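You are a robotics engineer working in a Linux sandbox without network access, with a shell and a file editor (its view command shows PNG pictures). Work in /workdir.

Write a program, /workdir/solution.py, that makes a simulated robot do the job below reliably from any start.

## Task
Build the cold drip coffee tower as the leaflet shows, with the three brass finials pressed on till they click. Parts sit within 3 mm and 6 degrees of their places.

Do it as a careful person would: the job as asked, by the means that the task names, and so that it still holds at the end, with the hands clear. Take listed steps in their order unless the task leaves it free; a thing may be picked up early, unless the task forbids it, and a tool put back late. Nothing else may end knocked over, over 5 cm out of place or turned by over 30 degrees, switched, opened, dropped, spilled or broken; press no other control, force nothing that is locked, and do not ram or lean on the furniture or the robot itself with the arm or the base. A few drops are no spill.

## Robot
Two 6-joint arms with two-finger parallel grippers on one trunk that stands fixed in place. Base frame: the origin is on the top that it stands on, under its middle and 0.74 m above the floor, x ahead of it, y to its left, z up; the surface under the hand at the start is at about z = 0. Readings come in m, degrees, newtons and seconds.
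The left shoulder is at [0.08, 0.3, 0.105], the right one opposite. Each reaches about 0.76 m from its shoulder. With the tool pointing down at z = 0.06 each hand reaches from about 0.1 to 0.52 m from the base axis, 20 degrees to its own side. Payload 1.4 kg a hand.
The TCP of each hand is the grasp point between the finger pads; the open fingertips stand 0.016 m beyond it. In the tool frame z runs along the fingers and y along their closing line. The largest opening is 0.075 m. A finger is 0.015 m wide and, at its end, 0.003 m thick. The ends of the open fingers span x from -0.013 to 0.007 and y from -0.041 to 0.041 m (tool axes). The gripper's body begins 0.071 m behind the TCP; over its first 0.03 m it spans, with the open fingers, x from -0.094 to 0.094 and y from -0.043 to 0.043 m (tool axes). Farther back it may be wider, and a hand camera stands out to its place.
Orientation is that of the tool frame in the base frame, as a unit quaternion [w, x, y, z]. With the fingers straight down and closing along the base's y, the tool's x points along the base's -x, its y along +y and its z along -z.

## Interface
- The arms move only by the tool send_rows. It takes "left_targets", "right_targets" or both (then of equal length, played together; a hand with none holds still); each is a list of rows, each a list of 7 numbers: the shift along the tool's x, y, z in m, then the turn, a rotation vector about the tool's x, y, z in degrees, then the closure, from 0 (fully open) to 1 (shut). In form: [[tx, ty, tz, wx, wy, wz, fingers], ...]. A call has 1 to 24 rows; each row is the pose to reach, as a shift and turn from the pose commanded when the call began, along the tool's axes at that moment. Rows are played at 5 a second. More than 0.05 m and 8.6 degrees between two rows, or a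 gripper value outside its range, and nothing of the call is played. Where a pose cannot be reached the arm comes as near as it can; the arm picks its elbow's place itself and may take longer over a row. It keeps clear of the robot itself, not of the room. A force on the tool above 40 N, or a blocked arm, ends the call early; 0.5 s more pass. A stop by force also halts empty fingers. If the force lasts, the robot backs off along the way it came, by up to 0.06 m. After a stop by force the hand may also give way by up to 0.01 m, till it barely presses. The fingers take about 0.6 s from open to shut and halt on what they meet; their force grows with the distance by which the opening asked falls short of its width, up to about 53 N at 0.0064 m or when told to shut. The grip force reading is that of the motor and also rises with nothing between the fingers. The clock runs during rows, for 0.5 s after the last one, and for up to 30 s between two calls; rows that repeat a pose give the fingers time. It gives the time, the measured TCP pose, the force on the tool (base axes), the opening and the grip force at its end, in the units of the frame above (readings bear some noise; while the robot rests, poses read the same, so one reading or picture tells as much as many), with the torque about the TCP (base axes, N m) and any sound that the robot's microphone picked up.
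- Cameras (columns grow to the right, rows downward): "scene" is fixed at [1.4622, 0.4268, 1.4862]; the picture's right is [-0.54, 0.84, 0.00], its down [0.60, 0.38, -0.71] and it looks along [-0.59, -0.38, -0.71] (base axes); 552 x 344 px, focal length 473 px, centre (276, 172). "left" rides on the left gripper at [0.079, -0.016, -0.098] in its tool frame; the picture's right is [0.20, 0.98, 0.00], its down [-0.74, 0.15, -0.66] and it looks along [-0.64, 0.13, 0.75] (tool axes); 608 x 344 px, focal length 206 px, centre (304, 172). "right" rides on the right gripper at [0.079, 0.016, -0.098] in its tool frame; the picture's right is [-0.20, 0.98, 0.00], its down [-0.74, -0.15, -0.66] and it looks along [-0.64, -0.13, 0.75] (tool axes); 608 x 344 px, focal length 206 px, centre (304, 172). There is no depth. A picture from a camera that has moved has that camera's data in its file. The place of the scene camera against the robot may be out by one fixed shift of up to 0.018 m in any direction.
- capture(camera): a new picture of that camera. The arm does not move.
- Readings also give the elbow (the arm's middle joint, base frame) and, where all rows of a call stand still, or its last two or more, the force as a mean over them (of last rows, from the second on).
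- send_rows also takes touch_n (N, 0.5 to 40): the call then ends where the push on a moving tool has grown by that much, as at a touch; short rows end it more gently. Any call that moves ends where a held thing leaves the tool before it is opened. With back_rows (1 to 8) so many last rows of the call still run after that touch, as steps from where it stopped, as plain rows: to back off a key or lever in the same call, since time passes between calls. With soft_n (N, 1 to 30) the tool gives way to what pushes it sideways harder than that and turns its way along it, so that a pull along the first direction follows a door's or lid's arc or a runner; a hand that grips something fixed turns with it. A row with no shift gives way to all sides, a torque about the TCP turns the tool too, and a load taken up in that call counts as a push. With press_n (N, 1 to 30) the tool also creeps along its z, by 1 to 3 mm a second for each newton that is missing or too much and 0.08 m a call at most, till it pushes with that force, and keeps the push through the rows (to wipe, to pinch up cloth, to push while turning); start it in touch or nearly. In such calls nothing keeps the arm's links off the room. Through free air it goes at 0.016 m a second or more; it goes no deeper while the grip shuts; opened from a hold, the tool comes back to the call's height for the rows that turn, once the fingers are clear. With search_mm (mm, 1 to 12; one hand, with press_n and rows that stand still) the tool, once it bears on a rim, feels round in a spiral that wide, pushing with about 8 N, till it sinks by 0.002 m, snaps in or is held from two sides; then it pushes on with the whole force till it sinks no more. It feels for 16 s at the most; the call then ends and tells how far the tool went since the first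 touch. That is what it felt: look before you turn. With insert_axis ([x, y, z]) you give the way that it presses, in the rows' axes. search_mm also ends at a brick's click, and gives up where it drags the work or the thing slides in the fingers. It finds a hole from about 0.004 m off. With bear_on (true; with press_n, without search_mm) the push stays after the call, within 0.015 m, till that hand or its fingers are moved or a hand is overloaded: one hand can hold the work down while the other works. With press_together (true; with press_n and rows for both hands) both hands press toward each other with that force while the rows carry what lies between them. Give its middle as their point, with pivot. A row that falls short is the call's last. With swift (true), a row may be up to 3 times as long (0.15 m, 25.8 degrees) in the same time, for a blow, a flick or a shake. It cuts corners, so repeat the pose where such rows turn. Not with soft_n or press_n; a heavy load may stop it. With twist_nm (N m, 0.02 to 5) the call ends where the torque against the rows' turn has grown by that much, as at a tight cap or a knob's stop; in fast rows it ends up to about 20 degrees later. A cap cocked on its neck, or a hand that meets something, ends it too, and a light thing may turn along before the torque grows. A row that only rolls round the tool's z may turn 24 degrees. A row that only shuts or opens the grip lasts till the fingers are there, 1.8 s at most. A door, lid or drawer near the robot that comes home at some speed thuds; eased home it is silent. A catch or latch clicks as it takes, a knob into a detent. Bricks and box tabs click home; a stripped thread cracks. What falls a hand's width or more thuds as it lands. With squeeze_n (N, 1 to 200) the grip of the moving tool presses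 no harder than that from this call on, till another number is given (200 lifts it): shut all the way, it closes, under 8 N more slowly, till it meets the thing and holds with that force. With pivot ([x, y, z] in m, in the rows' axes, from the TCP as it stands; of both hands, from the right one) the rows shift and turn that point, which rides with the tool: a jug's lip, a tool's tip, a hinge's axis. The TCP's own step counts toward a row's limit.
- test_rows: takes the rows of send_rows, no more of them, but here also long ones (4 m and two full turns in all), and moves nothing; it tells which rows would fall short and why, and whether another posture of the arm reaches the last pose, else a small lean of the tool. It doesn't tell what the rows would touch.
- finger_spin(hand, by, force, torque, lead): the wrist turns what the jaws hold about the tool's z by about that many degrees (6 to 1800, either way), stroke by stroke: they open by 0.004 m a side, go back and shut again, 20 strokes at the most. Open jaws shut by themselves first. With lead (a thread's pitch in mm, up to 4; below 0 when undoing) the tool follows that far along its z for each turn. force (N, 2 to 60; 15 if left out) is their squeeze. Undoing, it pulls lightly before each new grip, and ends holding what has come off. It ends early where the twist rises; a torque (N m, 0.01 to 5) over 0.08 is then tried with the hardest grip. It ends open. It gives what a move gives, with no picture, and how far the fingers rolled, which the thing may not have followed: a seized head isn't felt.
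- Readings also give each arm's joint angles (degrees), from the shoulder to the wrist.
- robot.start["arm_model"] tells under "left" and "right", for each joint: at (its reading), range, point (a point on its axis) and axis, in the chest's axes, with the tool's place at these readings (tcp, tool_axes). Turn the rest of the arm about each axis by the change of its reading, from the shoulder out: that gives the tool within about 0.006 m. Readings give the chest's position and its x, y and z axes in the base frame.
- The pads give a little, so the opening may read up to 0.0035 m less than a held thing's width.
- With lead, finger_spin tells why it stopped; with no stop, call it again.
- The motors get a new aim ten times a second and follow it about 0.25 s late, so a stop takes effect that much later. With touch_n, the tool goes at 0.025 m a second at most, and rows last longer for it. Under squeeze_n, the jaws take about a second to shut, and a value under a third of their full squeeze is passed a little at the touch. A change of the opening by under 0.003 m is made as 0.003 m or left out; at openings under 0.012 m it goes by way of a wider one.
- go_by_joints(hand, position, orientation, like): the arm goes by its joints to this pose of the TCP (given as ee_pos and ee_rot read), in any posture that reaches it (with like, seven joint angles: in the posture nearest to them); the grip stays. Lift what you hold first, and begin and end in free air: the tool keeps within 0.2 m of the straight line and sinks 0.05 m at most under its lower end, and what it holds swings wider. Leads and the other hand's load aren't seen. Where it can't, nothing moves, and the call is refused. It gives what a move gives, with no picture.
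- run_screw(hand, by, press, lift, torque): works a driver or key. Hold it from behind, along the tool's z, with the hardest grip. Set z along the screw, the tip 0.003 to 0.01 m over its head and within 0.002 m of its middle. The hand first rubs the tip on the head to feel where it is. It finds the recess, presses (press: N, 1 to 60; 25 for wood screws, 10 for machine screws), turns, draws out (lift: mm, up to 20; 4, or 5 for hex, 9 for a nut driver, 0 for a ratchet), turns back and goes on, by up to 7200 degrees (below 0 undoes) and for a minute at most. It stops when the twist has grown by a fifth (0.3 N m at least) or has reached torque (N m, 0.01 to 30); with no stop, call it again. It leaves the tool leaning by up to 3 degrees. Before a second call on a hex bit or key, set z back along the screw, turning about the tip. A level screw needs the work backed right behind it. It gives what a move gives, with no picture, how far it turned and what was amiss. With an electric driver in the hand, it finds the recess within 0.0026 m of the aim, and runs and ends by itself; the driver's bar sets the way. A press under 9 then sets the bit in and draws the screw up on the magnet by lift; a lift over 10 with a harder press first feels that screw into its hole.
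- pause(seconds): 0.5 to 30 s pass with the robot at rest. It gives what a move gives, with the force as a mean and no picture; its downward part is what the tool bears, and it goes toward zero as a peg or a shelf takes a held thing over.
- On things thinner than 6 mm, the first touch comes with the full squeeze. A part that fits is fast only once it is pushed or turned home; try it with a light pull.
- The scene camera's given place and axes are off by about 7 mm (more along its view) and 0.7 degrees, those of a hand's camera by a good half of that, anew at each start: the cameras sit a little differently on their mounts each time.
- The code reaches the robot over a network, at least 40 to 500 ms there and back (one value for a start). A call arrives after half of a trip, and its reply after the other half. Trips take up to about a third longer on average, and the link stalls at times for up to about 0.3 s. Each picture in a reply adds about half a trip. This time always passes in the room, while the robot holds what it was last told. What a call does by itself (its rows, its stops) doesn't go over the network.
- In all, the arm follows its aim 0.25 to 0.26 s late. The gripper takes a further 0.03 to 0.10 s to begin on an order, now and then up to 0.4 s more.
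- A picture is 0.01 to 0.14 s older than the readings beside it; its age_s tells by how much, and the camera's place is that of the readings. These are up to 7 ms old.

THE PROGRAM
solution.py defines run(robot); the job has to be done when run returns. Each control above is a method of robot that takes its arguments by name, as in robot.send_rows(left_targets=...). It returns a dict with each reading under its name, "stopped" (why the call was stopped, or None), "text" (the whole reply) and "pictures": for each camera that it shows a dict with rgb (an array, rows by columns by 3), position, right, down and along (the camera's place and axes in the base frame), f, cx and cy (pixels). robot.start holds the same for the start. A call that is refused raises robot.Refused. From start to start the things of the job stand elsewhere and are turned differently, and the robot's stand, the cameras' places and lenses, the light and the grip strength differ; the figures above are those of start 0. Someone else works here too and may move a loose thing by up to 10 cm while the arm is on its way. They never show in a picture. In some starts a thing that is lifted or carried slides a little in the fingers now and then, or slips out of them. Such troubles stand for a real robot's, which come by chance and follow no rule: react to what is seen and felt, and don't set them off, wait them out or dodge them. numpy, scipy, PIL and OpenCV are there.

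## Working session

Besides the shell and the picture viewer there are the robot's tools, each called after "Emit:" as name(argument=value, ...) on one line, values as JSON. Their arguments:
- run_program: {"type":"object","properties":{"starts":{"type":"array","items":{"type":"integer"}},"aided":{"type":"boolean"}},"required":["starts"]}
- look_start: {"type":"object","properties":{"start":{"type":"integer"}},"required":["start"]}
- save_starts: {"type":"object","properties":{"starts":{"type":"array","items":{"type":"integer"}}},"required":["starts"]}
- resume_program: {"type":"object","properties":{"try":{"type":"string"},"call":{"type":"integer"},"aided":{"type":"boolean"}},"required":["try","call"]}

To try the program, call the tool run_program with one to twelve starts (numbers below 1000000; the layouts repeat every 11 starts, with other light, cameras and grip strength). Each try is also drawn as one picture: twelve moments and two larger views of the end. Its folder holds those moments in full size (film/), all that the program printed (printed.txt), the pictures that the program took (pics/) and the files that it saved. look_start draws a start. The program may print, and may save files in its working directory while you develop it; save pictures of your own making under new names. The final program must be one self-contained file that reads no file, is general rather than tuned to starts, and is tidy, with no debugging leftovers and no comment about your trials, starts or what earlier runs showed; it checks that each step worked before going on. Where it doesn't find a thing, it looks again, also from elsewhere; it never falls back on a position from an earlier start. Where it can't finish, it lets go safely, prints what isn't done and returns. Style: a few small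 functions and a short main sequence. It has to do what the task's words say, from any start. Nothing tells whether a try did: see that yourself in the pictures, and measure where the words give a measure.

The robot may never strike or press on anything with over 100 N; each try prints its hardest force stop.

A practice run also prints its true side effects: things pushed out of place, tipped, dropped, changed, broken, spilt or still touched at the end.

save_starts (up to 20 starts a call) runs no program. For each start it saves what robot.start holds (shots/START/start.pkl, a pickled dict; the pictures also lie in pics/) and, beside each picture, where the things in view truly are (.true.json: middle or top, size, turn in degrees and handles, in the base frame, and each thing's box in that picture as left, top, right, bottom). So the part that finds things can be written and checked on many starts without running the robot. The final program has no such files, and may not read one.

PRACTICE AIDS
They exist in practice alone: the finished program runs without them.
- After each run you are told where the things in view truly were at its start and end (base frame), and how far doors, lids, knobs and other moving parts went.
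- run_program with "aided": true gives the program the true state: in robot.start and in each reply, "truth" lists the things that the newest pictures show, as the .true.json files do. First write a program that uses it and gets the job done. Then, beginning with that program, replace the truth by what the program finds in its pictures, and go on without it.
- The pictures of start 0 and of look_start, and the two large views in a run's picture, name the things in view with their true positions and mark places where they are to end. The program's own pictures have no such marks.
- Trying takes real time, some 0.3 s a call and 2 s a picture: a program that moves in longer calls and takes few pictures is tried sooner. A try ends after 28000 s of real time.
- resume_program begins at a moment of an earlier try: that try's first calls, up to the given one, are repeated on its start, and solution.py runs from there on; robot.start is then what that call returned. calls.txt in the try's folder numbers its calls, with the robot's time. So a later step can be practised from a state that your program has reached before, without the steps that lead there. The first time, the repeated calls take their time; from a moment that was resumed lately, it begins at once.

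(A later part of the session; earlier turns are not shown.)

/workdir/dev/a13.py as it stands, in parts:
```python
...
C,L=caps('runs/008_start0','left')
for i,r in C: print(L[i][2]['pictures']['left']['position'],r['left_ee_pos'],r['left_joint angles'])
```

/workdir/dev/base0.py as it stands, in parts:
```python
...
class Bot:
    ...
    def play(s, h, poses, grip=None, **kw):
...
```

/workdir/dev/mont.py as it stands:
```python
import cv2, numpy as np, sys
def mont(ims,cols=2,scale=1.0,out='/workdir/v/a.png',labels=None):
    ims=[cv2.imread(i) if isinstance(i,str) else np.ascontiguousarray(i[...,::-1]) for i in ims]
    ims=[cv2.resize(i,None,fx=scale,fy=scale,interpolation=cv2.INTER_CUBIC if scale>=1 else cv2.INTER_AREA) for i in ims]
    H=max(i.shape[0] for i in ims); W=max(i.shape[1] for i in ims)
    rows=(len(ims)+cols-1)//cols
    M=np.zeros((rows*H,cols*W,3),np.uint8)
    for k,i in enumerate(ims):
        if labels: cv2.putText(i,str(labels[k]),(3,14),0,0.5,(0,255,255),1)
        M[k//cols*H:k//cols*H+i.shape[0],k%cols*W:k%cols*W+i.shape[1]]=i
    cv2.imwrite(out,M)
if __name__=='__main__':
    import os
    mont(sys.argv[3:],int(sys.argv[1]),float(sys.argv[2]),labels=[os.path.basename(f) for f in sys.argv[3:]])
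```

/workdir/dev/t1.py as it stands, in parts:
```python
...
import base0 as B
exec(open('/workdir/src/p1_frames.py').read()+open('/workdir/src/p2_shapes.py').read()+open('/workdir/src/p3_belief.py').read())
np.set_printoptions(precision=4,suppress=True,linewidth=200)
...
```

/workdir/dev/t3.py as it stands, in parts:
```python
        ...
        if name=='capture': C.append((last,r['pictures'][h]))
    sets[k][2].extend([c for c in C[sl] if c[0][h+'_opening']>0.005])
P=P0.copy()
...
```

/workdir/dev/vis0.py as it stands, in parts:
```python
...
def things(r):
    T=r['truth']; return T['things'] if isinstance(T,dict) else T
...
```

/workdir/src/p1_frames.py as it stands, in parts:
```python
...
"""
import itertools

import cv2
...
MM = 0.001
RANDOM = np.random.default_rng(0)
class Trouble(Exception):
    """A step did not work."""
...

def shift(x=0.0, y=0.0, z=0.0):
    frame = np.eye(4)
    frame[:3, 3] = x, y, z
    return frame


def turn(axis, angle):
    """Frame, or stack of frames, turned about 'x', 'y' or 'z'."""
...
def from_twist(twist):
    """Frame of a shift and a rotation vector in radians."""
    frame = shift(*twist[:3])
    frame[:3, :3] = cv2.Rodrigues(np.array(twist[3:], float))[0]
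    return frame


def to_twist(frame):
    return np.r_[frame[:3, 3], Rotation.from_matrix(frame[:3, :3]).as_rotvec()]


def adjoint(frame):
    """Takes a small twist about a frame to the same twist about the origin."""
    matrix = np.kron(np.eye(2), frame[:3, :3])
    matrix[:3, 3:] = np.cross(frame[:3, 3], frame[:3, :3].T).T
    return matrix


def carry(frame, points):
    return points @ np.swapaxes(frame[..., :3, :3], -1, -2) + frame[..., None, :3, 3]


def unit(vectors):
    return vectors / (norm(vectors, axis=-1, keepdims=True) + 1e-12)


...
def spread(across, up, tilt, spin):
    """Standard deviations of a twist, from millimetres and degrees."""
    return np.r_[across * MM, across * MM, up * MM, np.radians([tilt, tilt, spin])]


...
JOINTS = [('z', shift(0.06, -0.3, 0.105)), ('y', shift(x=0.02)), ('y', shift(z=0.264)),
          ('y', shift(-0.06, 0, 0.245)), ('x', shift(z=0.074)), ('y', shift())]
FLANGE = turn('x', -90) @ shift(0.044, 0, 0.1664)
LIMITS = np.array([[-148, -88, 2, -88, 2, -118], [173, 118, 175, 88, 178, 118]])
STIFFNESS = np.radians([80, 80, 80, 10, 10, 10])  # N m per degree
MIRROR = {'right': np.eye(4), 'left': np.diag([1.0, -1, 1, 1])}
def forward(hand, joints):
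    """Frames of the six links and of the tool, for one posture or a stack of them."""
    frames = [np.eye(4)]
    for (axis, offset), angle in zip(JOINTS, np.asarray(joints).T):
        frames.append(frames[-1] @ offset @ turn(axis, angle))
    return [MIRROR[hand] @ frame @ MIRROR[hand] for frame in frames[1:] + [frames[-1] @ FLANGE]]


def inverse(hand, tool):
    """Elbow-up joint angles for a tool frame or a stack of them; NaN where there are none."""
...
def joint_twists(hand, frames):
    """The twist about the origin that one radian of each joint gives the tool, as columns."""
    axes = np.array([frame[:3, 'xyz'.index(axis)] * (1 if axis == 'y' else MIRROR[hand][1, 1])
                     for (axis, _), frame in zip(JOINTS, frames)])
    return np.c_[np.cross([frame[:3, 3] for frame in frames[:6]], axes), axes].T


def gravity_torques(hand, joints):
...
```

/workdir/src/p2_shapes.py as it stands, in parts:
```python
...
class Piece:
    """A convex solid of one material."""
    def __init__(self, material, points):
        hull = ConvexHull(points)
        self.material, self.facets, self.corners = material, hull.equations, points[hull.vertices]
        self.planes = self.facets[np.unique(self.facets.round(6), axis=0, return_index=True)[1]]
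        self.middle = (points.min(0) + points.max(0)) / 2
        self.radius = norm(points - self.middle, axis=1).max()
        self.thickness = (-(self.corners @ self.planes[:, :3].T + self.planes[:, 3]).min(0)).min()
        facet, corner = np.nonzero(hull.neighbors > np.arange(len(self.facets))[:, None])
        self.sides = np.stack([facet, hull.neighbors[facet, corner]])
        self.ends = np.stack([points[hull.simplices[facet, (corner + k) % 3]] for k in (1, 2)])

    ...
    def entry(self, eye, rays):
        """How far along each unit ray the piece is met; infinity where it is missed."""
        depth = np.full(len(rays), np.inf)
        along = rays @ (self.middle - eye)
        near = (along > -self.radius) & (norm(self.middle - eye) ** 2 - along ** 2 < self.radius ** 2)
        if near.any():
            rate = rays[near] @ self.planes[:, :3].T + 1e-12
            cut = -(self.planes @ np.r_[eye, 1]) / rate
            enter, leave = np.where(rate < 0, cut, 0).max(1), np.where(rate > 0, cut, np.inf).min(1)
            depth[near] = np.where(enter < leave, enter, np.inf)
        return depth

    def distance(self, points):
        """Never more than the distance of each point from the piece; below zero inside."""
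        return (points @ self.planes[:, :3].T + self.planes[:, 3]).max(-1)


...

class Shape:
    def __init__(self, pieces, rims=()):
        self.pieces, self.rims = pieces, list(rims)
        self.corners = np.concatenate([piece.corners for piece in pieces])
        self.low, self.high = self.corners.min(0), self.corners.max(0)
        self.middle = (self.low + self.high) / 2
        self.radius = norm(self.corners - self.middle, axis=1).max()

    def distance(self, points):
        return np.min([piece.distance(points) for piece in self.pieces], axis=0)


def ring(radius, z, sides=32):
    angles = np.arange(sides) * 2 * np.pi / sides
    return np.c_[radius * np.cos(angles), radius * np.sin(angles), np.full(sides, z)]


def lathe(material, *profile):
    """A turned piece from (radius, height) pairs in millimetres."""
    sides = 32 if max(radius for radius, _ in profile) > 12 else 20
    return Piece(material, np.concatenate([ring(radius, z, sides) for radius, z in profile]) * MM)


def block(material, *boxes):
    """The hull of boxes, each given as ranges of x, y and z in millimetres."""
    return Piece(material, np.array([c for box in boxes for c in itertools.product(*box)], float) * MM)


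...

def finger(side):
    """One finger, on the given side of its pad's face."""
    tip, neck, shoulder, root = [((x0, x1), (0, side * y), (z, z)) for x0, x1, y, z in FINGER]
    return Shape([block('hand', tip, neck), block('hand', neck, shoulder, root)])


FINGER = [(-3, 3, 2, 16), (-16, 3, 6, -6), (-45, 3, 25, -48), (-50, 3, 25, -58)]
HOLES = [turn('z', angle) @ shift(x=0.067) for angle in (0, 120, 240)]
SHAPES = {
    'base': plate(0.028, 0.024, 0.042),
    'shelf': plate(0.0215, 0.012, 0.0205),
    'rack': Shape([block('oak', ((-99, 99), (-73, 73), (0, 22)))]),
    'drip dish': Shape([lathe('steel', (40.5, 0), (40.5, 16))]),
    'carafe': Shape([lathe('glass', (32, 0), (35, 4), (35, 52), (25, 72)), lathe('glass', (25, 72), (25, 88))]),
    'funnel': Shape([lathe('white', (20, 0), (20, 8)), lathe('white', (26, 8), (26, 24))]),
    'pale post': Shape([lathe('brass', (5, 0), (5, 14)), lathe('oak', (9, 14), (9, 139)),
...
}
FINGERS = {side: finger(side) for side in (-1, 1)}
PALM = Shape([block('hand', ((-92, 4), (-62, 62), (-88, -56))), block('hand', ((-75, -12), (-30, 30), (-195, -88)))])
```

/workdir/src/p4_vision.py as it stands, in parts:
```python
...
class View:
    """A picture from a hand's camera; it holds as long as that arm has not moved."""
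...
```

```bash
cd /workdir && python3 - <<'E'
import re
p='src/p2_shapes.py'; s=open(p).read()
a=s.index('class Shape:'); b=s.index('def ring(')
s=s[:a]+'''class Shape:
    """Convex pieces, the rims of their holes, and dots all over their surface."""

    def __init__(self, pieces, rims=(), spacing=0.008):
        self.pieces, self.rims = pieces, list(rims)
        self.corners = np.concatenate([piece.corners for piece in pieces])
        self.low, self.high = self.corners.min(0), self.corners.max(0)
        self.middle = (self.low + self.high) / 2
        self.radius = norm(self.corners - self.middle, axis=1).max()
        shares = np.linspace(0, 1, 30)[:, None, None]
        dots = [self.corners] + [(piece.ends[0] + shares * (piece.ends[1] - piece.ends[0])).reshape(-1, 3)
                                 for piece in pieces]
        dots = np.concatenate(dots + [piece.scatter(3000) for piece in pieces])
        self.dots = dots[np.unique((dots - self.low) // spacing, axis=0, return_index=True)[1]]

    def distance(self, points, limit=0.03):
        """Never more than the distance of each point from the shape, and rough beyond the limit."""
        distance = norm(np.maximum(abs(points - self.middle) - (self.high - self.low) / 2, 0), axis=-1)
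        near = distance < limit
        exact = np.min([piece.distance(points[near]) for piece in self.pieces], axis=0)
        distance[near] = np.where(distance[near] > 0, np.maximum(exact, distance[near]), exact)
        return distance


'''+s[b:]
s=s.replace('''        self.middle = (points.min(0)''','''        self.triangles = points[hull.simplices]
        self.middle = (points.min(0)''')
s=s.replace('''    def distance(self, points):
        """Never more than the distance of each point from the piece; below zero inside."""''','''    def scatter(self, count):
        return (RANDOM.dirichlet(np.ones(3), (len(self.triangles), count // len(self.triangles) + 1))
                @ self.triangles).reshape(-1, 3)

    def distance(self, points):
        """Never more than the distance of each point from the piece; below zero inside."""''')
s=s.replace("depth[near] = np.where(enter < leave, enter, np.inf)","depth[near] = np.where((0 < enter) & (enter < leave), enter, np.inf)")
a=s.index('def finger('); b=s.index('HOLES =')
s=s[:a]+'''def finger(side):
    """One finger, on the given side of its pad's face."""
    tip, neck, shoulder, root = [(x, (side * inner, side * outer), (z,)) for x, inner, outer, z in FINGER]
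    return Shape([block('hand', tip, neck), block('hand', neck, shoulder, root)], spacing=0.006)


def limb(*balls):
    """The hull of balls, each given as x, y, z and radius in millimetres."""
    sphere = unit(np.array([c for c in itertools.product((-1, 0, 1), repeat=3) if any(c)], float))
    return Piece('hand', np.concatenate([np.array(ball[:3]) + ball[3] * sphere for ball in balls]) * MM)


FINGER = [((-4.3, 6.3), 0, 3, 16), ((-22.7, 6.1), 0, 6.3, -6.5), ((-53, 6.3), 4.3, 22.9, -47.5),
          ((-72.2, 5), 4.5, 24.5, -54.4)]
'''+s[b:]
a=s.index('PALM =')
s=s[:a]+'''# The right arm's links, each with the number of the frame that it rides on.
LINKS = [
    (1, Shape([limb((0, 0, 0, 50), (0, 0, 264, 50))], spacing=0.025)),
    (2, Shape([limb((0, 0, 0, 46), (-60, 0, 50, 40)), limb((-60, 0, 50, 40), (-60, 0, 245, 44))], spacing=0.02)),
    (3, Shape([limb((0, 0, 0, 44), (-60, 0, 74, 44)), limb((-60, 0, 74, 40), (0, 0, 74, 40))], spacing=0.02)),
    (6, Shape([block('hand', ((-92, 4), (-62, 62), (-88, -56))), limb((-44, 0, -100, 34), (-44, 0, -170, 34))],
              spacing=0.012)),
    (6, Shape([limb((87, 18, -107, 21)), limb((87, 18, -112, 9), (-15, 0, -125, 12))], spacing=0.01)),
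]
POLE = Shape([lathe('hand', (52, 0), (52, 65)), lathe('hand', (24, 65), (24, 900))], spacing=0.1)
STAND = Shape([block('hand', ((22, 102), (-402, -198), (0, 8))), limb((60, -300, 0, 52), (60, -300, 100, 56))],
              spacing=0.1)


'''
open(p,'w').write(s)
E
cat > src/p3_belief.py <<'E'
# ---------------------------------------------------------------- what is believed

class Belief:
    """Mean and covariance of everything that is estimated. As a parent of things it stands for the room."""

    def __init__(self, size=250):
        self.mean, self.cov, self.used = np.zeros(size), np.zeros((size, size)), 0
        self.pose, self.jacobian = np.eye(4), np.zeros((6, size))

    def claim(self, sigma):
        slot = slice(self.used, self.used + len(sigma))
        self.used = slot.stop
        self.forget(slot, sigma)
        return slot

    def forget(self, slot, sigma, keep=0.0):
        """Keeps a share of the entries' values and lets them relax toward the given spread."""
        keep = keep + np.zeros(len(sigma))
        self.mean[slot] *= keep
        self.cov[slot] *= keep[:, None]
        self.cov[:, slot] *= keep
        self.loosen(slot, sigma * np.sqrt(1 - keep ** 2))

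    def loosen(self, slot, sigma):
        self.cov[slot, slot] += np.diag(np.square(sigma))


class Thing:
    """A rigid thing that rides on its parent, off by an estimated twist. It has no parent until it is found."""

    def __init__(self, belief, kind):
        self.belief, self.kind, self.shape = belief, kind, SHAPES.get(kind)
        self.slot, self.parent = belief.claim(np.zeros(6)), None

    def put(self, parent, pose, sigma, pivot=None):
        """Starts the estimate afresh. The spread is taken about the pivot, an upright frame by default."""
        pivot = shift(*pose[:3, 3]) if pivot is None else pivot
        self.parent, self.pivot, self.rest = parent, inv(parent.pose) @ pivot, inv(pivot) @ pose
        self.belief.forget(self.slot, sigma)

    def loosen(self, sigma):
        self.belief.loosen(self.slot, sigma)

    @property
    def anchor(self):
        return self.parent.pose @ self.pivot @ from_twist(self.belief.mean[self.slot])

    @property
    def pose(self):
        return self.anchor @ self.rest

    @property
    def jacobian(self):
        """The thing's twist about the origin for a change in each entry of the belief."""
        jacobian, axes = self.parent.jacobian.copy(), self.parent.pose @ self.pivot
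        axes[:3, 3] = self.anchor[:3, 3]
        jacobian[:, self.slot] = adjoint(axes)
        return jacobian


class Arm:
    """An arm whose joints truly stand off their readings, by a fixed part, a sag and some play."""
    OFFSET = np.array([0, -0.5, 1.0, 2.5, 0, 0])
    FIXED = np.r_[0.6, 0.8, 1.5, 1.5, 0.8, 1.0,  0, 0.1, 0.2, 0.5, 1.0, 0.1,  0, 0.3, 0, 0.1, 0.5, 0.3]
    PLAY = np.array([0.25, 0.25, 0.2, 0.25, 0.4, 0.4])
    MOUNT = shift(0.079, 0.016, -0.098) @ turn('z', 101.54) @ turn('x', -41.03)

    def __init__(self, belief, hand, reply):
        self.belief, self.hand, self.joints, self.cached = belief, hand, None, (None, None)
        self.errors = belief.claim(np.r_[self.FIXED, self.PLAY])
        self.stand = belief.claim(spread(6, 5, 0.15, 0))
        self.lens = belief.claim([0.007, 1.0, 1.0])
        self.camera, self.fingers = Thing(belief, 'camera'), Thing(belief, 'fingers')
        self.read(reply)
        self.camera.put(self, self.pose @ MIRROR[hand] @ self.MOUNT @ np.diag([MIRROR[hand][1, 1], 1, 1, 1]),
                        spread(3.5, 3.5, 0.4, 0.4))
        self.fingers.put(self, self.pose, np.zeros(6))
        self.command, self.closure, self.way = self.joints, 0.0, np.zeros(6)
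        self.table_colour, self.load = None, None

    def read(self, reply):
        quaternion = np.roll(reply[self.hand + '_ee_rot'], -1)
        tool = from_twist(np.r_[reply[self.hand + '_ee_pos'], Rotation.from_quat(quaternion).as_rotvec()])
        joints = np.array(reply[self.hand + '_joint angles'])[[0, 1, 3, 4, 5, 6]]
        joints = joints + np.clip(np.nan_to_num(inverse(self.hand, tool) - joints), -0.05, 0.05)
        if self.joints is not None:
            travel = abs(joints - self.joints)
            self.way = np.where(travel > 0.25, np.sign(joints - self.joints), self.way)
            self.belief.forget(slice(self.errors.stop - 6, self.errors.stop), self.PLAY,
                               np.exp(-travel / 8 - 0.06 * (travel.max() > 0.15)))
        self.joints, self.opening = joints, reply[self.hand + '_opening']
        self.terms, self.fingers.shape = self.error_terms(joints), jaws(round(self.opening, 4))

    def error_terms(self, joints):
        load = gravity_torques(self.hand, joints)
        return np.hstack([np.diag(term) for term in (np.ones(6), load, np.tanh(load / 0.1), np.ones(6))])

    def reading_for(self, joints):
        """What the joints will read when they truly stand at these angles."""
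        terms = self.error_terms(joints - self.true_joints + self.joints)
        terms[:, -6:] *= np.exp(-abs(joints - self.true_joints) / 8)
        return joints - self.OFFSET - terms @ self.belief.mean[self.errors]

    @property
    def true_joints(self):
        return self.joints + self.OFFSET + self.terms @ self.belief.mean[self.errors]

    @property
    def base(self):
        return shift(0.006, 0, -0.002) @ from_twist(self.belief.mean[self.stand])

    def frames(self, joints):
        base = self.base
        return [base @ frame for frame in forward(self.hand, joints)]

    def reach(self, tool):
        """True joint angles for a tool frame or a stack of them; NaN where there are none."""
        return inverse(self.hand, inv(self.base) @ tool)

    def headroom(self, joints):
        """How many degrees true postures keep from the joints' limits, and from the wrist's lock."""
        readings = joints - self.OFFSET - self.belief.mean[self.errors][:6]
        return np.nan_to_num(np.minimum(readings - LIMITS[0], LIMITS[1] - readings).min(-1), nan=-90)

    @property
    def links(self):
        key = np.r_[self.true_joints, self.belief.mean[self.stand]].tobytes()
        if key != self.cached[0]:
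            self.cached = key, self.frames(self.true_joints)
        return self.cached[1]

    @property
    def pose(self):
        return self.links[-1]

    @property
    def jacobian(self):
        jacobian = self.belief.jacobian.copy()
        jacobian[:, self.errors] = np.radians(joint_twists(self.hand, self.links)) @ self.terms
        jacobian[:, self.stand] = np.eye(6)
        return jacobian

    def bodies(self, frames):
        return [(shape, frames[number] @ MIRROR[self.hand]) for number, shape in LINKS]


E
python3 - <<'E'
p='/workdir/src/p2_shapes.py'; s=open(p).read()
a=s.index('def finger('); b=s.index('def limb(')
s=s[:a]+'''@functools.lru_cache(maxsize=None)
def jaws(opening):
    """Both fingers in the tool's frame."""
    pieces = []
    for side in (-1, 1):
        tip, neck, shoulder, root = [(x, side * (opening / 2 / MM + np.array(y)), (z,)) for x, y, z in FINGER]
        pieces += [block('hand', tip, neck), block('hand', neck, shoulder, root)]
    return Shape(pieces, spacing=0.007)


'''+s[b:]
a=s.index('FINGER = '); b=s.index('HOLES =')
s=s[:a]+'''FINGER = [((-4.3, 6.3), (0, 3), 16), ((-22.7, 6.1), (0, 6.3), -6.5), ((-53, 6.3), (4.3, 22.9), -47.5),
          ((-72.2, 5), (4.5, 24.5), -54.4)]
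'''+s[b:]
s=s.replace("FINGERS = {side: finger(side) for side in (-1, 1)}\n","")
open(p,'w').write(s)
p='/workdir/src/p1_frames.py'; s=open(p).read()
s=s.replace("import itertools\n","import collections\nimport functools\nimport itertools\n")
s=s.replace("[[-148, -88, 2, -88, 2, -118], [173, 118, 175, 88, 178, 118]]","[[-148, -88, 2, -89, 12, -118], [173, 118, 175, 89, 168, 118]]")
open(p,'w').write(s)
E
python3 -c "
import pickle;st=pickle.load(open('/workdir/shots/0/start.pkl','rb'));print([j['range'] for j in st['arm_model']['right']['joints']] if 'joints' in st['arm_model']['right'] else st['arm_model']['right'])"
```

```text
{'at': [0.4, 26.47, 0.0, 73.56, 81.6, 89.73, 0.33], 'range': [[-148.0, 173.0], [-88.0, 118.0], [0.0, 0.0], [2.0, 175.0], [-88.0, 88.0], [2.0, 178.0], [-118.0, 118.0]], 'point': [[0.06, -0.3, -0.0409], [0.08, -0.2998, 0.0], [0.08, -0.2998, 0.0], [0.1977, -0.299, 0.2364], [0.4494, -0.2973, 0.2528], [0.4867, -0.297, 0.1777], [0.4462, -0.2971, 0.1435]], 'axis': [[0.0, 0.0, 1.0], [-0.007, 1.0, 0.0], [0.0, 0.0, 0.0], [-0.007, 1.0, 0.0], [-0.007, 1.0, 0.0], [-0.9996, -0.007, 0.0286], [-0.0286, 0.0045, -0.9996]], 'slides': [False, False, False, False, False, False, False], 'tcp': [0.3985, -0.2966, 0.0138], 'tool_axes': [[-0.9996, -0.0012, 0.0286], [-0.001, 1.0, 0.0045], [-0.0286, 0.0045, -0.9996]]}
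```

```bash
cd /workdir && python3 - <<'E'
p='src/p1_frames.py'; s=open(p).read()
s=s.replace("[[-148, -88, 2, -89, 12, -118], [173, 118, 175, 89, 168, 118]]","[[-148, -88, 2, -88, 12, -118], [173, 118, 175, 88, 168, 118]]")
s=s.replace('''def shift(x=0.0, y=0.0, z=0.0):
    frame = np.eye(4)
    frame[:3, 3] = x, y, z
    return frame
''','''def shift(x=0.0, y=0.0, z=0.0):
    """Shifted frame, or a stack of them."""
    frame = np.zeros(np.shape(x + y + z) + (4, 4)) + np.eye(4)
    frame[..., 0, 3], frame[..., 1, 3], frame[..., 2, 3] = x, y, z
    return frame
''')
open(p,'w').write(s)
p='src/p3_belief.py'; s=open(p).read()
a=s.index("        quaternion = np.roll("); b=s.index("        joints = np.array(reply[")
s=s[:a]+s[b:]
s=s.replace("        joints = joints + np.clip(np.nan_to_num(inverse(self.hand, tool) - joints), -0.05, 0.05)\n","")
s=s.replace("            self.way = np.where(travel > 0.25, np.sign(joints - self.joints), self.way)\n","")
open(p,'w').write(s)
E
cat > src/p5_scene.py <<'E'
# ---------------------------------------------------------------- planning

LEVER = np.array([7, 7, 6, 4, 3, 2]) * MM  # about how far a degree of each joint moves the hand


class Scene:
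    def __init__(self, robot):
        self.robot, self.belief, self.things = robot, Belief(), []
        self.arms = {hand: Arm(self.belief, hand, robot.start) for hand in MIRROR}

    def add(self, kind):
        self.things.append(Thing(self.belief, kind))
        return self.things[-1]

    def solids(self):
        """Owner, shape and pose of all that is known to stand in the room."""
        solids = [(thing, thing.shape, thing.pose) for thing in self.things if thing.parent]
        for arm in self.arms.values():
            solids += [(arm, shape, pose) for shape, pose in arm.bodies(arm.links) + [(STAND, MIRROR[arm.hand])]]
            solids.append((arm.fingers, arm.fingers.shape, arm.pose))
        return solids + [(None, POLE, np.eye(4))]


class Space:
    """The room as one arm meets it, with the given things on its tool and some others left out."""

    def __init__(self, scene, arm, ignore=(), carried=None):
        held = [(thing.shape, inv(arm.pose) @ thing.pose) for thing in (arm.fingers, arm.load) if thing]
        self.arm, self.carried = arm, carried or held
        solids = [solid for solid in scene.solids() if solid[0] not in (arm, arm.fingers, arm.load or arm, *ignore)]
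        self.obstacles = [(shape, inv(pose)) for _, shape, pose in solids]
        self.balls = np.array([[*carry(pose, shape.middle[None])[0], shape.radius] for _, shape, pose in solids])

    def gaps(self, joints):
        """For a stack of postures: the gap to the nearest thing (0.03 at most), and that to the table."""
        frames = self.arm.frames(joints)
        bodies = self.arm.bodies(frames) + [(shape, frames[6] @ grip) for shape, grip in self.carried]
        own = [(STAND, MIRROR[self.arm.hand]), (bodies[0][0], inv(bodies[0][1]))]
        gap, height = np.full(len(joints), 0.03), np.full(len(joints), np.inf)
        for number, (shape, pose) in enumerate(bodies):
            middle = carry(pose, shape.middle[None])
            near = (norm(middle - self.balls[:, :3], axis=2) < self.balls[:, 3] + shape.radius + 0.03).any(0)
            for solid, into in [*itertools.compress(self.obstacles, near), *own * (number > 1)]:
                close = solid.box_distance(carry(into, middle)[:, 0]) < shape.radius + gap
                if close.any():
                    gap[close] = np.minimum(gap[close], solid.distance(carry((into @ pose)[close], shape.dots)).min(1))
            if number > 0:
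                height = np.minimum(height, carry(pose, shape.corners)[..., 2].min(1))
        return gap, height

    def ease(self, tools):
        """How easily rows of tool frames are reached: 1 or more is ample, below 0 is impossible."""
        joints = self.arm.reach(tools)
        ease = self.arm.headroom(joints).min(1) / 8
        wrist = (tools @ inv(FLANGE))[..., :2, 3] - (MIRROR[self.arm.hand] @ JOINTS[0][1])[:2, 3]
        ease = np.minimum(ease, (norm(wrist, axis=-1).min(1) - 0.04) / 0.05)
        if (ease > 0).any():
            gap, height = self.gaps(joints[ease > 0].reshape(-1, 6))
            least = np.minimum(gap, np.where(height > 0.001, np.inf, height - 0.001)).reshape(-1, tools.shape[1]).min(1)
            ease[ease > 0] = np.minimum(ease[ease > 0], least / 0.015)
        return np.minimum(ease, 1) + 0.1 * np.minimum(ease, 2)

    def open_view(self, eye, target, spare):
        """Whether nothing stands between the eye and what lies within spare of the target."""
        line = np.linspace(eye, target + unit(eye - target) * spare, 30)
        return all(solid.distance(carry(into, line)).min() > 0.004 for solid, into in self.obstacles)


def between(start, end, step):
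    return np.linspace(start, end, 2 + int(norm((end - start) * LEVER) / step))


def route(space, start, goal):
    """Postures to pass through, well clear of things and, away from the ends, above all loose parts."""
    ends = np.array([start, goal])
    (end_gaps, end_heights), end_places = space.gaps(ends), space.arm.frames(ends)[6][:, :2, 3]

    def free_part(line):
        gap, height = space.gaps(line)
        away = norm((line[:, None] - ends) * LEVER, axis=2)
        aside = norm(space.arm.frames(line)[6][:, None, :2, 3] - end_places, axis=2)
        free = ((gap > np.minimum(0.027 * care, (end_gaps + 0.2 * care * away).min(1) - 0.001))
                & (height > np.minimum(0.115, (end_heights + 0.7 * care * aside).min(1) - 0.003)))
        return line[:len(line) if free.all() else free.argmin()]

    def passable(first, last):
        line = between(first, last, 0.015)
        return len(free_part(line[1::4])) == len(line[1::4]) and len(free_part(line)) == len(line)

    for care in (1, 0.6, 0.3):
        path = [start, goal] if passable(start, goal) else grow_trees(free_part, ends)
        if path:
            break
    else:
        raise Trouble('no free way for the arm')
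    for _ in range(40 * (len(path) > 2)):
        first, last = np.sort(RANDOM.choice(len(path) - 1, 2, replace=len(path) < 3))
        cut = [path[i] + (path[i + 1] - path[i]) * np.clip(RANDOM.uniform(-0.4, 1.4), 0, 1) for i in (first, last)]
        if first < last and passable(*cut):
            path = path[:first + 1] + cut + path[last + 1:]
            path = path[:1] + [joints for before, joints in zip(path, path[1:]) if norm(joints - before) > 1e-6]
    return path


def grow_trees(free_part, ends):
    """Grows a random tree from each end until the two meet; each node is the path that leads to it."""
    low = np.maximum(ends.min(0) - [35, 50, 60, 40, 25, 25], LIMITS[0] + 8)
    high = np.minimum(ends.max(0) + [35, 15, 25, 30, 25, 25], LIMITS[1] - 5)
    trees = [[[ends[0]]], [[ends[1]]]]
    for attempt in range(250):
        aim = RANDOM.uniform(low, high)
        for side, length in ((attempt % 2, 12), (1 - attempt % 2, None)):
            nearest = min(trees[side], key=lambda path: norm((path[-1] - aim) * LEVER))
            line = between(nearest[-1], aim, 0.015)[1:]
            reached = free_part(line[:length])
            if not len(reached):
                break
            trees[side].append(nearest + [reached[-1]])
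            if length is None and len(reached) == len(line):
                return trees[0][-1] + trees[1][-1][-2::-1]
            aim = reached[-1]
    return None


def viewpoint(scene, arm, target, distance, slope, across=None, spare=0.04):
    """A posture from which the camera sees the target, if possible square to the given direction."""
    count = 3000
    heading, down = RANDOM.uniform(-180, 180, count), slope + RANDOM.uniform(-20, 20, count)
    reach = distance * RANDOM.uniform(0.85, 1.6, count)
    cameras = (shift(*target) @ turn('z', heading) @ turn('y', 90 + down) @ shift(z=-reach)
               @ turn('z', RANDOM.uniform(-180, 180, count)) @ turn('x', -RANDOM.uniform(12, 22, count)))
    joints = arm.reach(cameras @ inv(arm.camera.pose) @ arm.pose)
    cost = reach / distance + abs(down - slope) / 50 + 0.5 * norm((joints - arm.true_joints) * LEVER, axis=1)
    if across is not None:
        cost += 1.5 * (cameras[:, :2, 2] @ unit(across[:2])) ** 2
    usable = np.flatnonzero(arm.headroom(joints) > 6)
    usable = usable[np.argsort(cost[usable])][:150]
    space = Space(scene, arm)
    for index, gap, height in zip(usable, *space.gaps(joints[usable])) if len(usable) else ():
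        if gap >= 0.03 and height > 0.115 and space.open_view(cameras[index, :3, 3], target, spare):
            return joints[index]
    return None


E
cat > src/p6_motion.py <<'E'
# ---------------------------------------------------------------- moving

BACKLASH = np.array([0.25, 0.35, 0.35, 0.35, 0.25, 0.25])  # command that friction swallows when a joint reverses
FULL_OPENING = 0.075


class Slipped(Trouble):
    """The part has left the fingers."""


def send(scene, arm, commands, **options):
    """Plays a list of joint commands as rows."""
    for first in range(0, len(commands), 24):
        batch, origin = np.array(commands[first:first + 24]), inv(forward(arm.hand, arm.command)[6])
        twists = [to_twist(origin @ tool) for tool in forward(arm.hand, batch)[6]]
        rows = [[*twist[:3].tolist(), *np.degrees(twist[3:]).tolist(), arm.closure] for twist in twists]
        reply = scene.robot.send_rows(**{arm.hand + '_targets': rows}, **options)
        for step in np.diff([arm.command, *batch], axis=0):
            arm.way = np.where(abs(step) > 0.02, np.sign(step), arm.way)
        for each in scene.arms.values():
            each.read(reply)
        arm.command = arm.joints if reply['stopped'] else batch[-1]
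        if reply['stopped']:
            raise (Slipped if arm.load and arm.opening < 0.5 * arm.width else Trouble)(reply['stopped'])
    return reply


def travel(scene, arm, goal):
    """Takes the arm to a posture by a free way, slowly near both ends."""
    path = route(Space(scene, arm), arm.true_joints, goal)
    fine = np.concatenate([between(start, end, 0.002)[1:] for start, end in zip(path, path[1:])])
    tools = forward(arm.hand, fine)[6]
    spin = np.degrees(Rotation.from_matrix((inv(tools[:-1]) @ tools[1:])[:, :3, :3]).magnitude())
    step = np.r_[0, np.maximum.reduce([norm(np.diff(tools[:, :3, 3], axis=0), axis=1), spin * 0.006,
                                       abs(np.diff(fine, axis=0)).max(1) * 0.004])]
    pace = np.minimum(0.01 + 0.3 * np.minimum(step.cumsum(), step.sum() - step.cumsum()), 0.036)
    rows = np.flatnonzero(np.diff(np.floor((step / pace).cumsum())))
    lag = arm.command - arm.joints - arm.way * BACKLASH / 2
    send(scene, arm, [arm.reading_for(fine[row]) + lag * (1 - row / len(fine)) for row in [*rows, len(fine) - 1]])


def glide(scene, arm, tool, pace=0.008):
    """Moves the tool straight to a frame near by, allowing for the joints' friction."""
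    twist = to_twist(inv(arm.pose) @ tool)
    count = 1 + int(max(norm(twist[:3]), 0.15 * norm(twist[3:])) / pace)
    line = arm.reach(np.array([arm.pose @ from_twist(twist * (row + 1) / count) for row in range(count)]))
    if np.isnan(line).any() or abs(np.diff([arm.true_joints, *line], axis=0)).max() > 25:
        raise Trouble('out of reach')
    change = line - arm.true_joints
    reverses = (abs(change[-1]) > 0.12) & (np.sign(change[-1]) != arm.way)
    commands = arm.command + change + reverses * np.sign(change[-1]) * BACKLASH
    return send(scene, arm, np.clip(commands, LIMITS[0] + 0.1, LIMITS[1] - 0.1))


def settle(scene, arm, tool, within=0.0007):
    """Glides to a frame until the readings agree with it."""
    for _ in range(4):
        if apart(arm.pose, tool) < within:
            break
        glide(scene, arm, tool)


def apart(frame, other):
    twist = to_twist(inv(frame) @ other)
    return max(norm(twist[:3]), 0.07 * norm(twist[3:]))


def set_jaws(scene, arm, opening, **options):
    arm.closure = float(np.clip(1 - opening / FULL_OPENING, 0, 1))
    send(scene, arm, [arm.command] * 2, **options)


def look(scene, arm):
    return View(scene, arm, scene.robot.capture(camera=arm.hand)['pictures'][arm.hand])


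E
python3 - <<'E'
p='/workdir/src/p2_shapes.py'; s=open(p).read()
s=s.replace('''    def distance(self, points, limit=0.03):
        """Never more than the distance of each point from the shape, and rough beyond the limit."""
        distance = norm(np.maximum(abs(points - self.middle) - (self.high - self.low) / 2, 0), axis=-1)
        near = distance < limit
        exact = np.min([piece.distance(points[near]) for piece in self.pieces], axis=0)
        distance[near] = np.where(distance[near] > 0, np.maximum(exact, distance[near]), exact)
        return distance
''','''    def box_distance(self, points):
        return norm(np.maximum(abs(points - self.middle) - (self.high - self.low) / 2, 0), axis=-1)

    def distance(self, points):
        """Never more than the distance of each point from the shape; rough beyond 0.03, below zero inside."""
        distance = self.box_distance(points)
        near = distance < 0.03
        if near.any():
            exact = np.min([piece.distance(points[near]) for piece in self.pieces], axis=0)
            distance[near] = np.where(distance[near] > 0, np.maximum(exact, distance[near]), exact)
        return distance
''')
open(p,'w').write(s)
E
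python3 - <<'E'
import json,glob,numpy as np
for s in range(11):
    T={}
    for f in glob.glob(f'/workdir/shots/{s}/pics/*.true.json'):
        for t in json.load(open(f))['things']: T[(t['name'],tuple(t['centre']))]=t
    names=[k[0] for k in T]
    print(s,len(T),{n:names.count(n) for n in names if n in('pale post','dark post','brass finial','drip needle','globe lid','tower shelf')},[(t['centre'],t['tilt']) for t in T.values() if t['name'] in('globe lid','drip needle','brass finial')])
E
```

```text
0 16 {'pale post': 3, 'dark post': 3, 'tower shelf': 2} []
1 16 {'pale post': 3, 'dark post': 3, 'tower shelf': 2} []
2 16 {'pale post': 3, 'dark post': 3, 'tower shelf': 2, 'globe lid': 1} [([0.191, 0.121, 0.009], 0)]
3 16 {'pale post': 3, 'dark post': 3, 'tower shelf': 2, 'globe lid': 1, 'drip needle': 1} [([0.144, 0.107, 0.009], 0), ([0.208, -0.655, 0.065], 2)]
4 16 {'pale post': 3, 'dark post': 3, 'tower shelf': 2} []
5 16 {'pale post': 3, 'dark post': 3, 'tower shelf': 2, 'globe lid': 1} [([0.105, 0.079, 0.009], 0)]
6 16 {'pale post': 3, 'dark post': 3, 'tower shelf': 2} []
7 16 {'pale post': 3, 'dark post': 3, 'tower shelf': 2, 'globe lid': 1} [([0.211, 0.167, 0.009], 0)]
8 16 {'pale post': 3, 'dark post': 3, 'tower shelf': 2} []
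9 16 {'pale post': 3, 'dark post': 3, 'tower shelf': 2} []
10 16 {'pale post': 3, 'dark post': 3, 'tower shelf': 2} []
```

```bash
cd /workdir && python3 - <<'E'
p='src/p5_scene.py'; s=open(p).read()
s=s.replace('''        self.arms = {hand: Arm(self.belief, hand, robot.start) for hand in MIRROR}
''','''        self.arms = {hand: Arm(self.belief, hand, robot.start) for hand in MIRROR}
        self.safe_height = 0.28  # above all that may stand where it is not believed to
''')
s=s.replace("np.minimum(0.115, (end_heights","np.minimum(space.safe_height, (end_heights")
s=s.replace("height > 0.115 and","height > scene.safe_height and")
s=s.replace("self.arm, self.carried = arm, carried or held","self.arm, self.carried, self.safe_height = arm, carried or held, scene.safe_height")
open(p,'w').write(s)
E
cat > dev/wrap.py <<'E'


# ======== development wrapper
import pickle as _pickle, time as _time, os as _os, traceback as _tb, sys as _sys
np.set_printoptions(precision=4, suppress=True, linewidth=200)
DEV = {'n': 0, 'log': [], 'scene': None, 'truth': None, 't0': _time.time(), 'snap': True, 'time_s': 0, 'fits': []}
class _Proxy:
    def __init__(s, robot):
        s.robot, s.start, s.Refused = robot, robot.start, robot.Refused
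        DEV['truth'] = robot.start.get('truth'); DEV['log'].append(('start', {}, robot.start))
    def __getattr__(s, name):
        def call(**kw):
            r = getattr(s.robot, name)(**kw); DEV['n'] += 1
            DEV['time_s'] = r.get('time_s', DEV['time_s'])
            if r.get('truth'): DEV['truth'] = r['truth']
            q = dict(r); q['pictures'] = {c: {k: v for k, v in p.items() if k != 'rgb'} for c, p in (r.get('pictures') or {}).items()}
            DEV['log'].append((name, kw, q))
            if r.get('stopped'): say('STOPPED', r['stopped'])
            for line in r.get('text', '').split('\n'):
                if 'sound' in line.lower() or 'click' in line or 'thud' in line or 'short' in line: say('TEXT', line)
            return r
        return call
def say(*a): print(f"[{DEV['n']} {DEV['time_s']:.0f}s {_time.time()-DEV['t0']:.0f}r]", *a)
def _state(scene):
    own = [t for a in scene.arms.values() for t in (a.camera, a.fingers)]
    objs = [scene.belief] + list(scene.arms.values()) + own + scene.things
    ref = lambda v: ('@', objs.index(v)) if isinstance(v, (Thing, Arm, Belief)) else v
    dump = lambda o: {k: ref(v) for k, v in o.__dict__.items() if k not in ('shape', 'cached', 'robot', 'arms', 'things')}
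    return [dump(o) for o in objs + [scene]]
def _restore(state, robot=None):
    scene = Scene.__new__(Scene)
    objs = [Belief.__new__(Belief)] + [Arm.__new__(Arm) for _ in range(2)] + [Thing.__new__(Thing) for _ in range(len(state) - 4)]
    for o, d in zip(objs + [scene], state):
        o.__dict__.update({k: objs[v[1]] if isinstance(v, tuple) and len(v) == 2 and isinstance(v[0], str) and v[0] == '@' else v for k, v in d.items()})
    for t in objs[3:]: t.shape = SHAPES.get(t.kind)
    for a in objs[1:3]: a.cached = (None, None); a.fingers.shape = jaws(round(a.opening, 4))
    scene.robot, scene.arms, scene.things = robot, {a.hand: a for a in objs[1:3]}, objs[7:]
    scene.belief.cov = scene.belief.cov.astype(float)
    return scene
def snapshot(scene, name):
    _os.makedirs('snap', exist_ok=True); _pickle.dump(_state(scene), open(f'snap/{name}.pkl', 'wb'))
_look = look
def look(scene, arm):
    view = _look(scene, arm); DEV['scene'] = scene
    if DEV['snap']: snapshot(scene, f"{DEV['n']:03d}_{arm.hand}")
    return view
def truths():
    T = DEV['truth'] or []; return T['things'] if isinstance(T, dict) else T
def finish():
    _pickle.dump(DEV['log'], open('log.pkl', 'wb'))
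E
cat > dev/s1.py <<'E'
def run(robot):
    robot=_Proxy(robot); scene=Scene(robot)
    try:
        for hand,arm in scene.arms.items():
            v=View(scene,arm,robot.start['pictures'][hand]); say(hand,v.fit(arm.fingers),scene.belief.mean[arm.camera.slot])
        for hand,spots in (('right',[(0.28,-0.28),(0.3,-0.45),(0.22,-0.62),(0.05,-0.55),(0.18,-0.35),(0.36,-0.1),(0.2,-0.05),(0.0,-0.17)]),('left',[(0.36,0.1),(0.3,-0.1),(0.14,0.08)])):
            arm=scene.arms[hand]
            for x,y in spots:
                q=viewpoint(scene,arm,np.array([x,y,0.]),0.33,60,spare=0.06)
                say(hand,x,y,q)
                if q is None: continue
                travel(scene,arm,q); look(scene,arm); say(arm.command-arm.joints,arm.camera.pose[:3,3],arm.camera.pose[:3,2])
            if hand=='right':
                travel(scene,arm,np.array([-20,-25,65,80,90,0.]))
    finally: finish()
E
cat > dev/mk.sh <<'E'
#!/bin/bash
cd /workdir; cat src/p*.py dev/wrap.py "$@" > solution.py; python3 -m py_compile solution.py
E
chmod +x dev/mk.sh; dev/mk.sh dev/s1.py
cat > dev/fake.py <<'E'
"""kinematic dry run of solution.py without vision"""
import sys,pickle,numpy as np,os,time
os.chdir('/tmp'); t=time.time(); exec(open('/workdir/solution.py').read()); print('load',time.time()-t)
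class Fake:
    Refused=Exception
    def __init__(s,n):
        s.start=pickle.load(open(f'/workdir/shots/{n}/start.pkl','rb')); s.r=dict(s.start); s.T={h:forward(h,np.array(s.r[h+'_joint angles'])[[0,1,3,4,5,6]])[6] for h in MIRROR}
    def send_rows(s,**kw):
        for h in MIRROR:
            if h+'_targets' in kw:
                rows=np.array(kw[h+'_targets']); F=[np.eye(4)]+[from_twist(np.r_[r[:3],np.radians(r[3:6])]) for r in rows]
                for a,b in zip(F,F[1:]):
                    w=to_twist(inv(a)@b); assert norm(w[:3])<=0.05 and norm(w[3:])<=np.radians(8.6),w
                s.T[h]=s.T[h]@F[-1]; q=inverse(h,s.T[h]); s.r[h+'_joint angles']=np.insert(q,2,0); s.r[h+'_opening']=0.075*(1-rows[-1,6])
        return dict(s.r,stopped=None,pictures={})
    def capture(s,camera): return {'pictures':s.start['pictures']}
if __name__=='__main__': DEV['snap']=False; run(Fake(int(sys.argv[1])))
E
python3 dev/fake.py 0
```

```text
load 0.46405529975891113
[0 0s 0r] right 0.9274193548387096 [-0.002  -0.0019  0.004  -0.001  -0.001  -0.0014]
[0 0s 0r] left 0.9180327868852459 [-0.0036 -0.0017  0.0041  0.0056 -0.0013 -0.0034]
[0 0s 0r] right 0.28 -0.28 None
[0 0s 0r] right 0.3 -0.45 None
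[0 0s 0r] right 0.22 -0.62 None
[0 0s 0r] right 0.05 -0.55 None
[0 0s 0r] right 0.18 -0.35 None
[0 0s 0r] right 0.36 -0.1 None
[0 0s 0r] right 0.2 -0.05 None
[0 0s 0r] right 0.0 -0.17 None
[1 0s 0r] left 0.36 0.1 None
[1 0s 0r] left 0.3 -0.1 None
[1 0s 0r] left 0.14 0.08 None
```

```bash
cd /workdir && cat > dev/t5.py <<'E'
from lib import *
q=RANDOM.uniform([0,-70,15,-60,15,-112],[0,60,150,82,165,112],(300000,6))
F=forward('right',q); cam=F[6]@Arm.MOUNT
h=np.min([carry(F[n],s.corners[::3])[...,2].min(1) for n,s in LINKS[1:]+[(6,jaws(0.075))]],0)
down=np.degrees(np.arcsin(-cam[:,2,2]))
for H in(0.18,0.2,0.22,0.25,0.28):
    k=np.flatnonzero(h>H); k=k[np.argsort(-down[k])[:400:100]]
    for i in k: print(H,down[i].round(),q[i].round(),cam[i,:3,3].round(2),cam[i,:3,2].round(2))
E
python3 dev/t5.py
```

```text
0.18 89.0 [ 0. 11. 79. 81. 50. 90.] [ 0.4  -0.16  0.38] [ 0.02 -0.01 -1.  ]
0.18 76.0 [ 0. -6. 99. 76. 49. 74.] [ 0.29 -0.16  0.37] [ 0.24  0.   -0.97]
0.18 72.0 [  0. -39. 131.  53.  48. 104.] [ 0.23 -0.17  0.35] [ 0.31  0.07 -0.95]
0.18 68.0 [ 0. 14. 75. 65. 62. 90.] [ 0.44 -0.16  0.36] [ 0.3  -0.22 -0.93]
0.2 89.0 [ 0. 11. 79. 81. 50. 90.] [ 0.4  -0.16  0.38] [ 0.02 -0.01 -1.  ]
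0.2 73.0 [  0. -57. 124.  82.  42. 107.] [ 0.12 -0.17  0.4 ] [ 0.23  0.17 -0.96]
0.2 68.0 [  0.  28.  60.  59.  60. 100.] [ 0.52 -0.16  0.37] [ 0.34 -0.15 -0.93]
0.2 65.0 [  0. -26. 116.  75. 143. -93.] [ 0.2  -0.43  0.39] [ 0.36 -0.22 -0.91]
0.22 89.0 [ 0. 11. 79. 81. 50. 90.] [ 0.4  -0.16  0.38] [ 0.02 -0.01 -1.  ]
0.22 70.0 [ 0. 49. 18. 81. 43. 98.] [ 0.53 -0.17  0.42] [ 0.32  0.13 -0.94]
0.22 65.0 [ 0. -6. 93. 63. 68. 96.] [ 0.36 -0.16  0.38] [ 0.31 -0.3  -0.9 ]
0.22 61.0 [  0.  39.  34.  61.  55. 105.] [ 0.54 -0.17  0.43] [ 0.48 -0.04 -0.88]
0.25 87.0 [  0.  -7.  90.  81.  54. 100.] [ 0.34 -0.16  0.41] [ 0.02 -0.05 -1.  ]
0.25 65.0 [ 0. 13. 60. 73. 48. 92.] [ 0.4  -0.16  0.47] [ 0.41  0.04 -0.91]
0.25 60.0 [ 0. -9. 98. 59. 35. 87.] [ 0.3  -0.17  0.43] [ 0.43  0.25 -0.87]
0.25 56.0 [  0. -19.  96.  71.  47.  75.] [ 0.23 -0.16  0.42] [ 0.56  0.03 -0.83]
0.28 83.0 [  0.  -7.  87.  75.  51. 108.] [ 0.35 -0.17  0.44] [ 0.12  0.03 -0.99]
0.28 60.0 [  0.  -8.  80.  58.  45. 112.] [ 0.33 -0.18  0.52] [ 0.47  0.15 -0.87]
0.28 55.0 [ 0. 21. 46. 78. 31. 84.] [ 0.38 -0.18  0.5 ] [ 0.49  0.3  -0.82]
0.28 51.0 [  0. -23.  86.  70.  40.  93.] [ 0.2  -0.17  0.51] [ 0.61  0.16 -0.78]
```

```bash
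cd /workdir && python3 - <<'E'
p='src/p5_scene.py'; s=open(p).read()
a=s.index('def viewpoint(')
s=s[:a]+'''def viewpoint(scene, arm, target, distance, slope, across=None, spare=0.04):
    """A posture from which the camera sees the target from about that far and at about that slope.

    The line of sight is square to the direction across, if one is given.
    """
    joints = RANDOM.uniform([-120, -70, 25, -70, 20, -110], [150, 70, 155, 83, 160, 110], (60000, 6))
    cameras = arm.frames(joints)[6] @ inv(arm.pose) @ arm.camera.pose
    sight = target - cameras[:, :3, 3]
    right, down, ahead = np.einsum('ni,nij->jn', unit(sight), cameras[:, :3, :3])
    off_centre = np.hypot(right / 0.75, (down + 0.3) / 0.3) + 9 * (ahead < 0)
    cost = (2 * abs(np.log(norm(sight, axis=1) / distance)) + off_centre ** 2
            + abs(np.degrees(np.arcsin(-unit(sight)[:, 2])) - slope) / 25
            + 0.6 * norm((joints - arm.true_joints) * LEVER, axis=1))
    if across is not None:
        cost += 1.5 * (unit(sight[:, :2]) @ unit(across[:2])) ** 2
    usable = np.flatnonzero((off_centre < 0.9) & (cameras[:, 2, 3] > scene.safe_height + 0.02))
    space = Space(scene, arm)
    for some in np.array_split(usable[np.argsort(cost[usable])][:1200], 12) if len(usable) > 12 else ():
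        for index, gap, height in zip(some, *space.gaps(joints[some])):
            if gap >= 0.03 and height > scene.safe_height and space.open_view(cameras[index, :3, 3], target, spare):
                return joints[index]
    raise Trouble('no place to look from')


'''
s=s.replace("self.safe_height = 0.28","self.safe_height = 0.27")
open(p,'w').write(s)
E
sed -i 's/0.33,60,spare/0.4,70,spare/' dev/s1.py; dev/mk.sh dev/s1.py; python3 dev/fake.py 0
```

```text
load 0.38210368156433105
[0 0s 0r] right 0.9274193548387096 [-0.002  -0.0019  0.004  -0.001  -0.001  -0.0014]
[0 0s 0r] left 0.9180327868852459 [-0.0036 -0.0017  0.0041  0.0056 -0.0013 -0.0034]
[0 0s 0r] right 0.28 -0.28 [ 18.2516 -15.0644  80.4625  82.1681 107.3676 102.0065]
[2 0s 0r] [-0.  0. -0.  0. -0. -0.] [ 0.2972 -0.1238  0.3913] [ 0.3136 -0.7384 -0.597 ]
[2 0s 1r] right 0.3 -0.45 [ 38.3769 -25.7532 100.5586  82.7243 142.0744 -96.4047]
[5 0s 1r] [-0. -0.  0. -0. -0. -0.] [ 0.2487 -0.3191  0.4498] [ 0.4565  0.1164 -0.8821]
[5 0s 1r] right 0.22 -0.62 [-26.1029 -14.8507  90.1628  82.8476 128.2627 -90.5512]
[7 0s 1r] [-0. -0.  0. -0.  0. -0.] [ 0.1663 -0.5034  0.4299] [ 0.4543 -0.1783 -0.8728]
[7 0s 1r] right 0.05 -0.55 [-97.3587 -21.4467  85.0729  73.3299  71.5342  44.5425]
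[10 0s 1r] [ 0. -0.  0. -0.  0.  0.] [ 0.1619 -0.4428  0.381 ] [-0.389  -0.8302 -0.3993]Traceback (most recent call last):
  File "/workdir/dev/fake.py", line 17, in <module>
    if __name__=='__main__': DEV['snap']=False; run(Fake(int(sys.argv[1])))
                                                ~~~^^^^^^^^^^^^^^^^^^^^^^^^
  File "<string>", line 929, in run
  File "<string>", line 792, in viewpoint
Trouble: no place to look from
```

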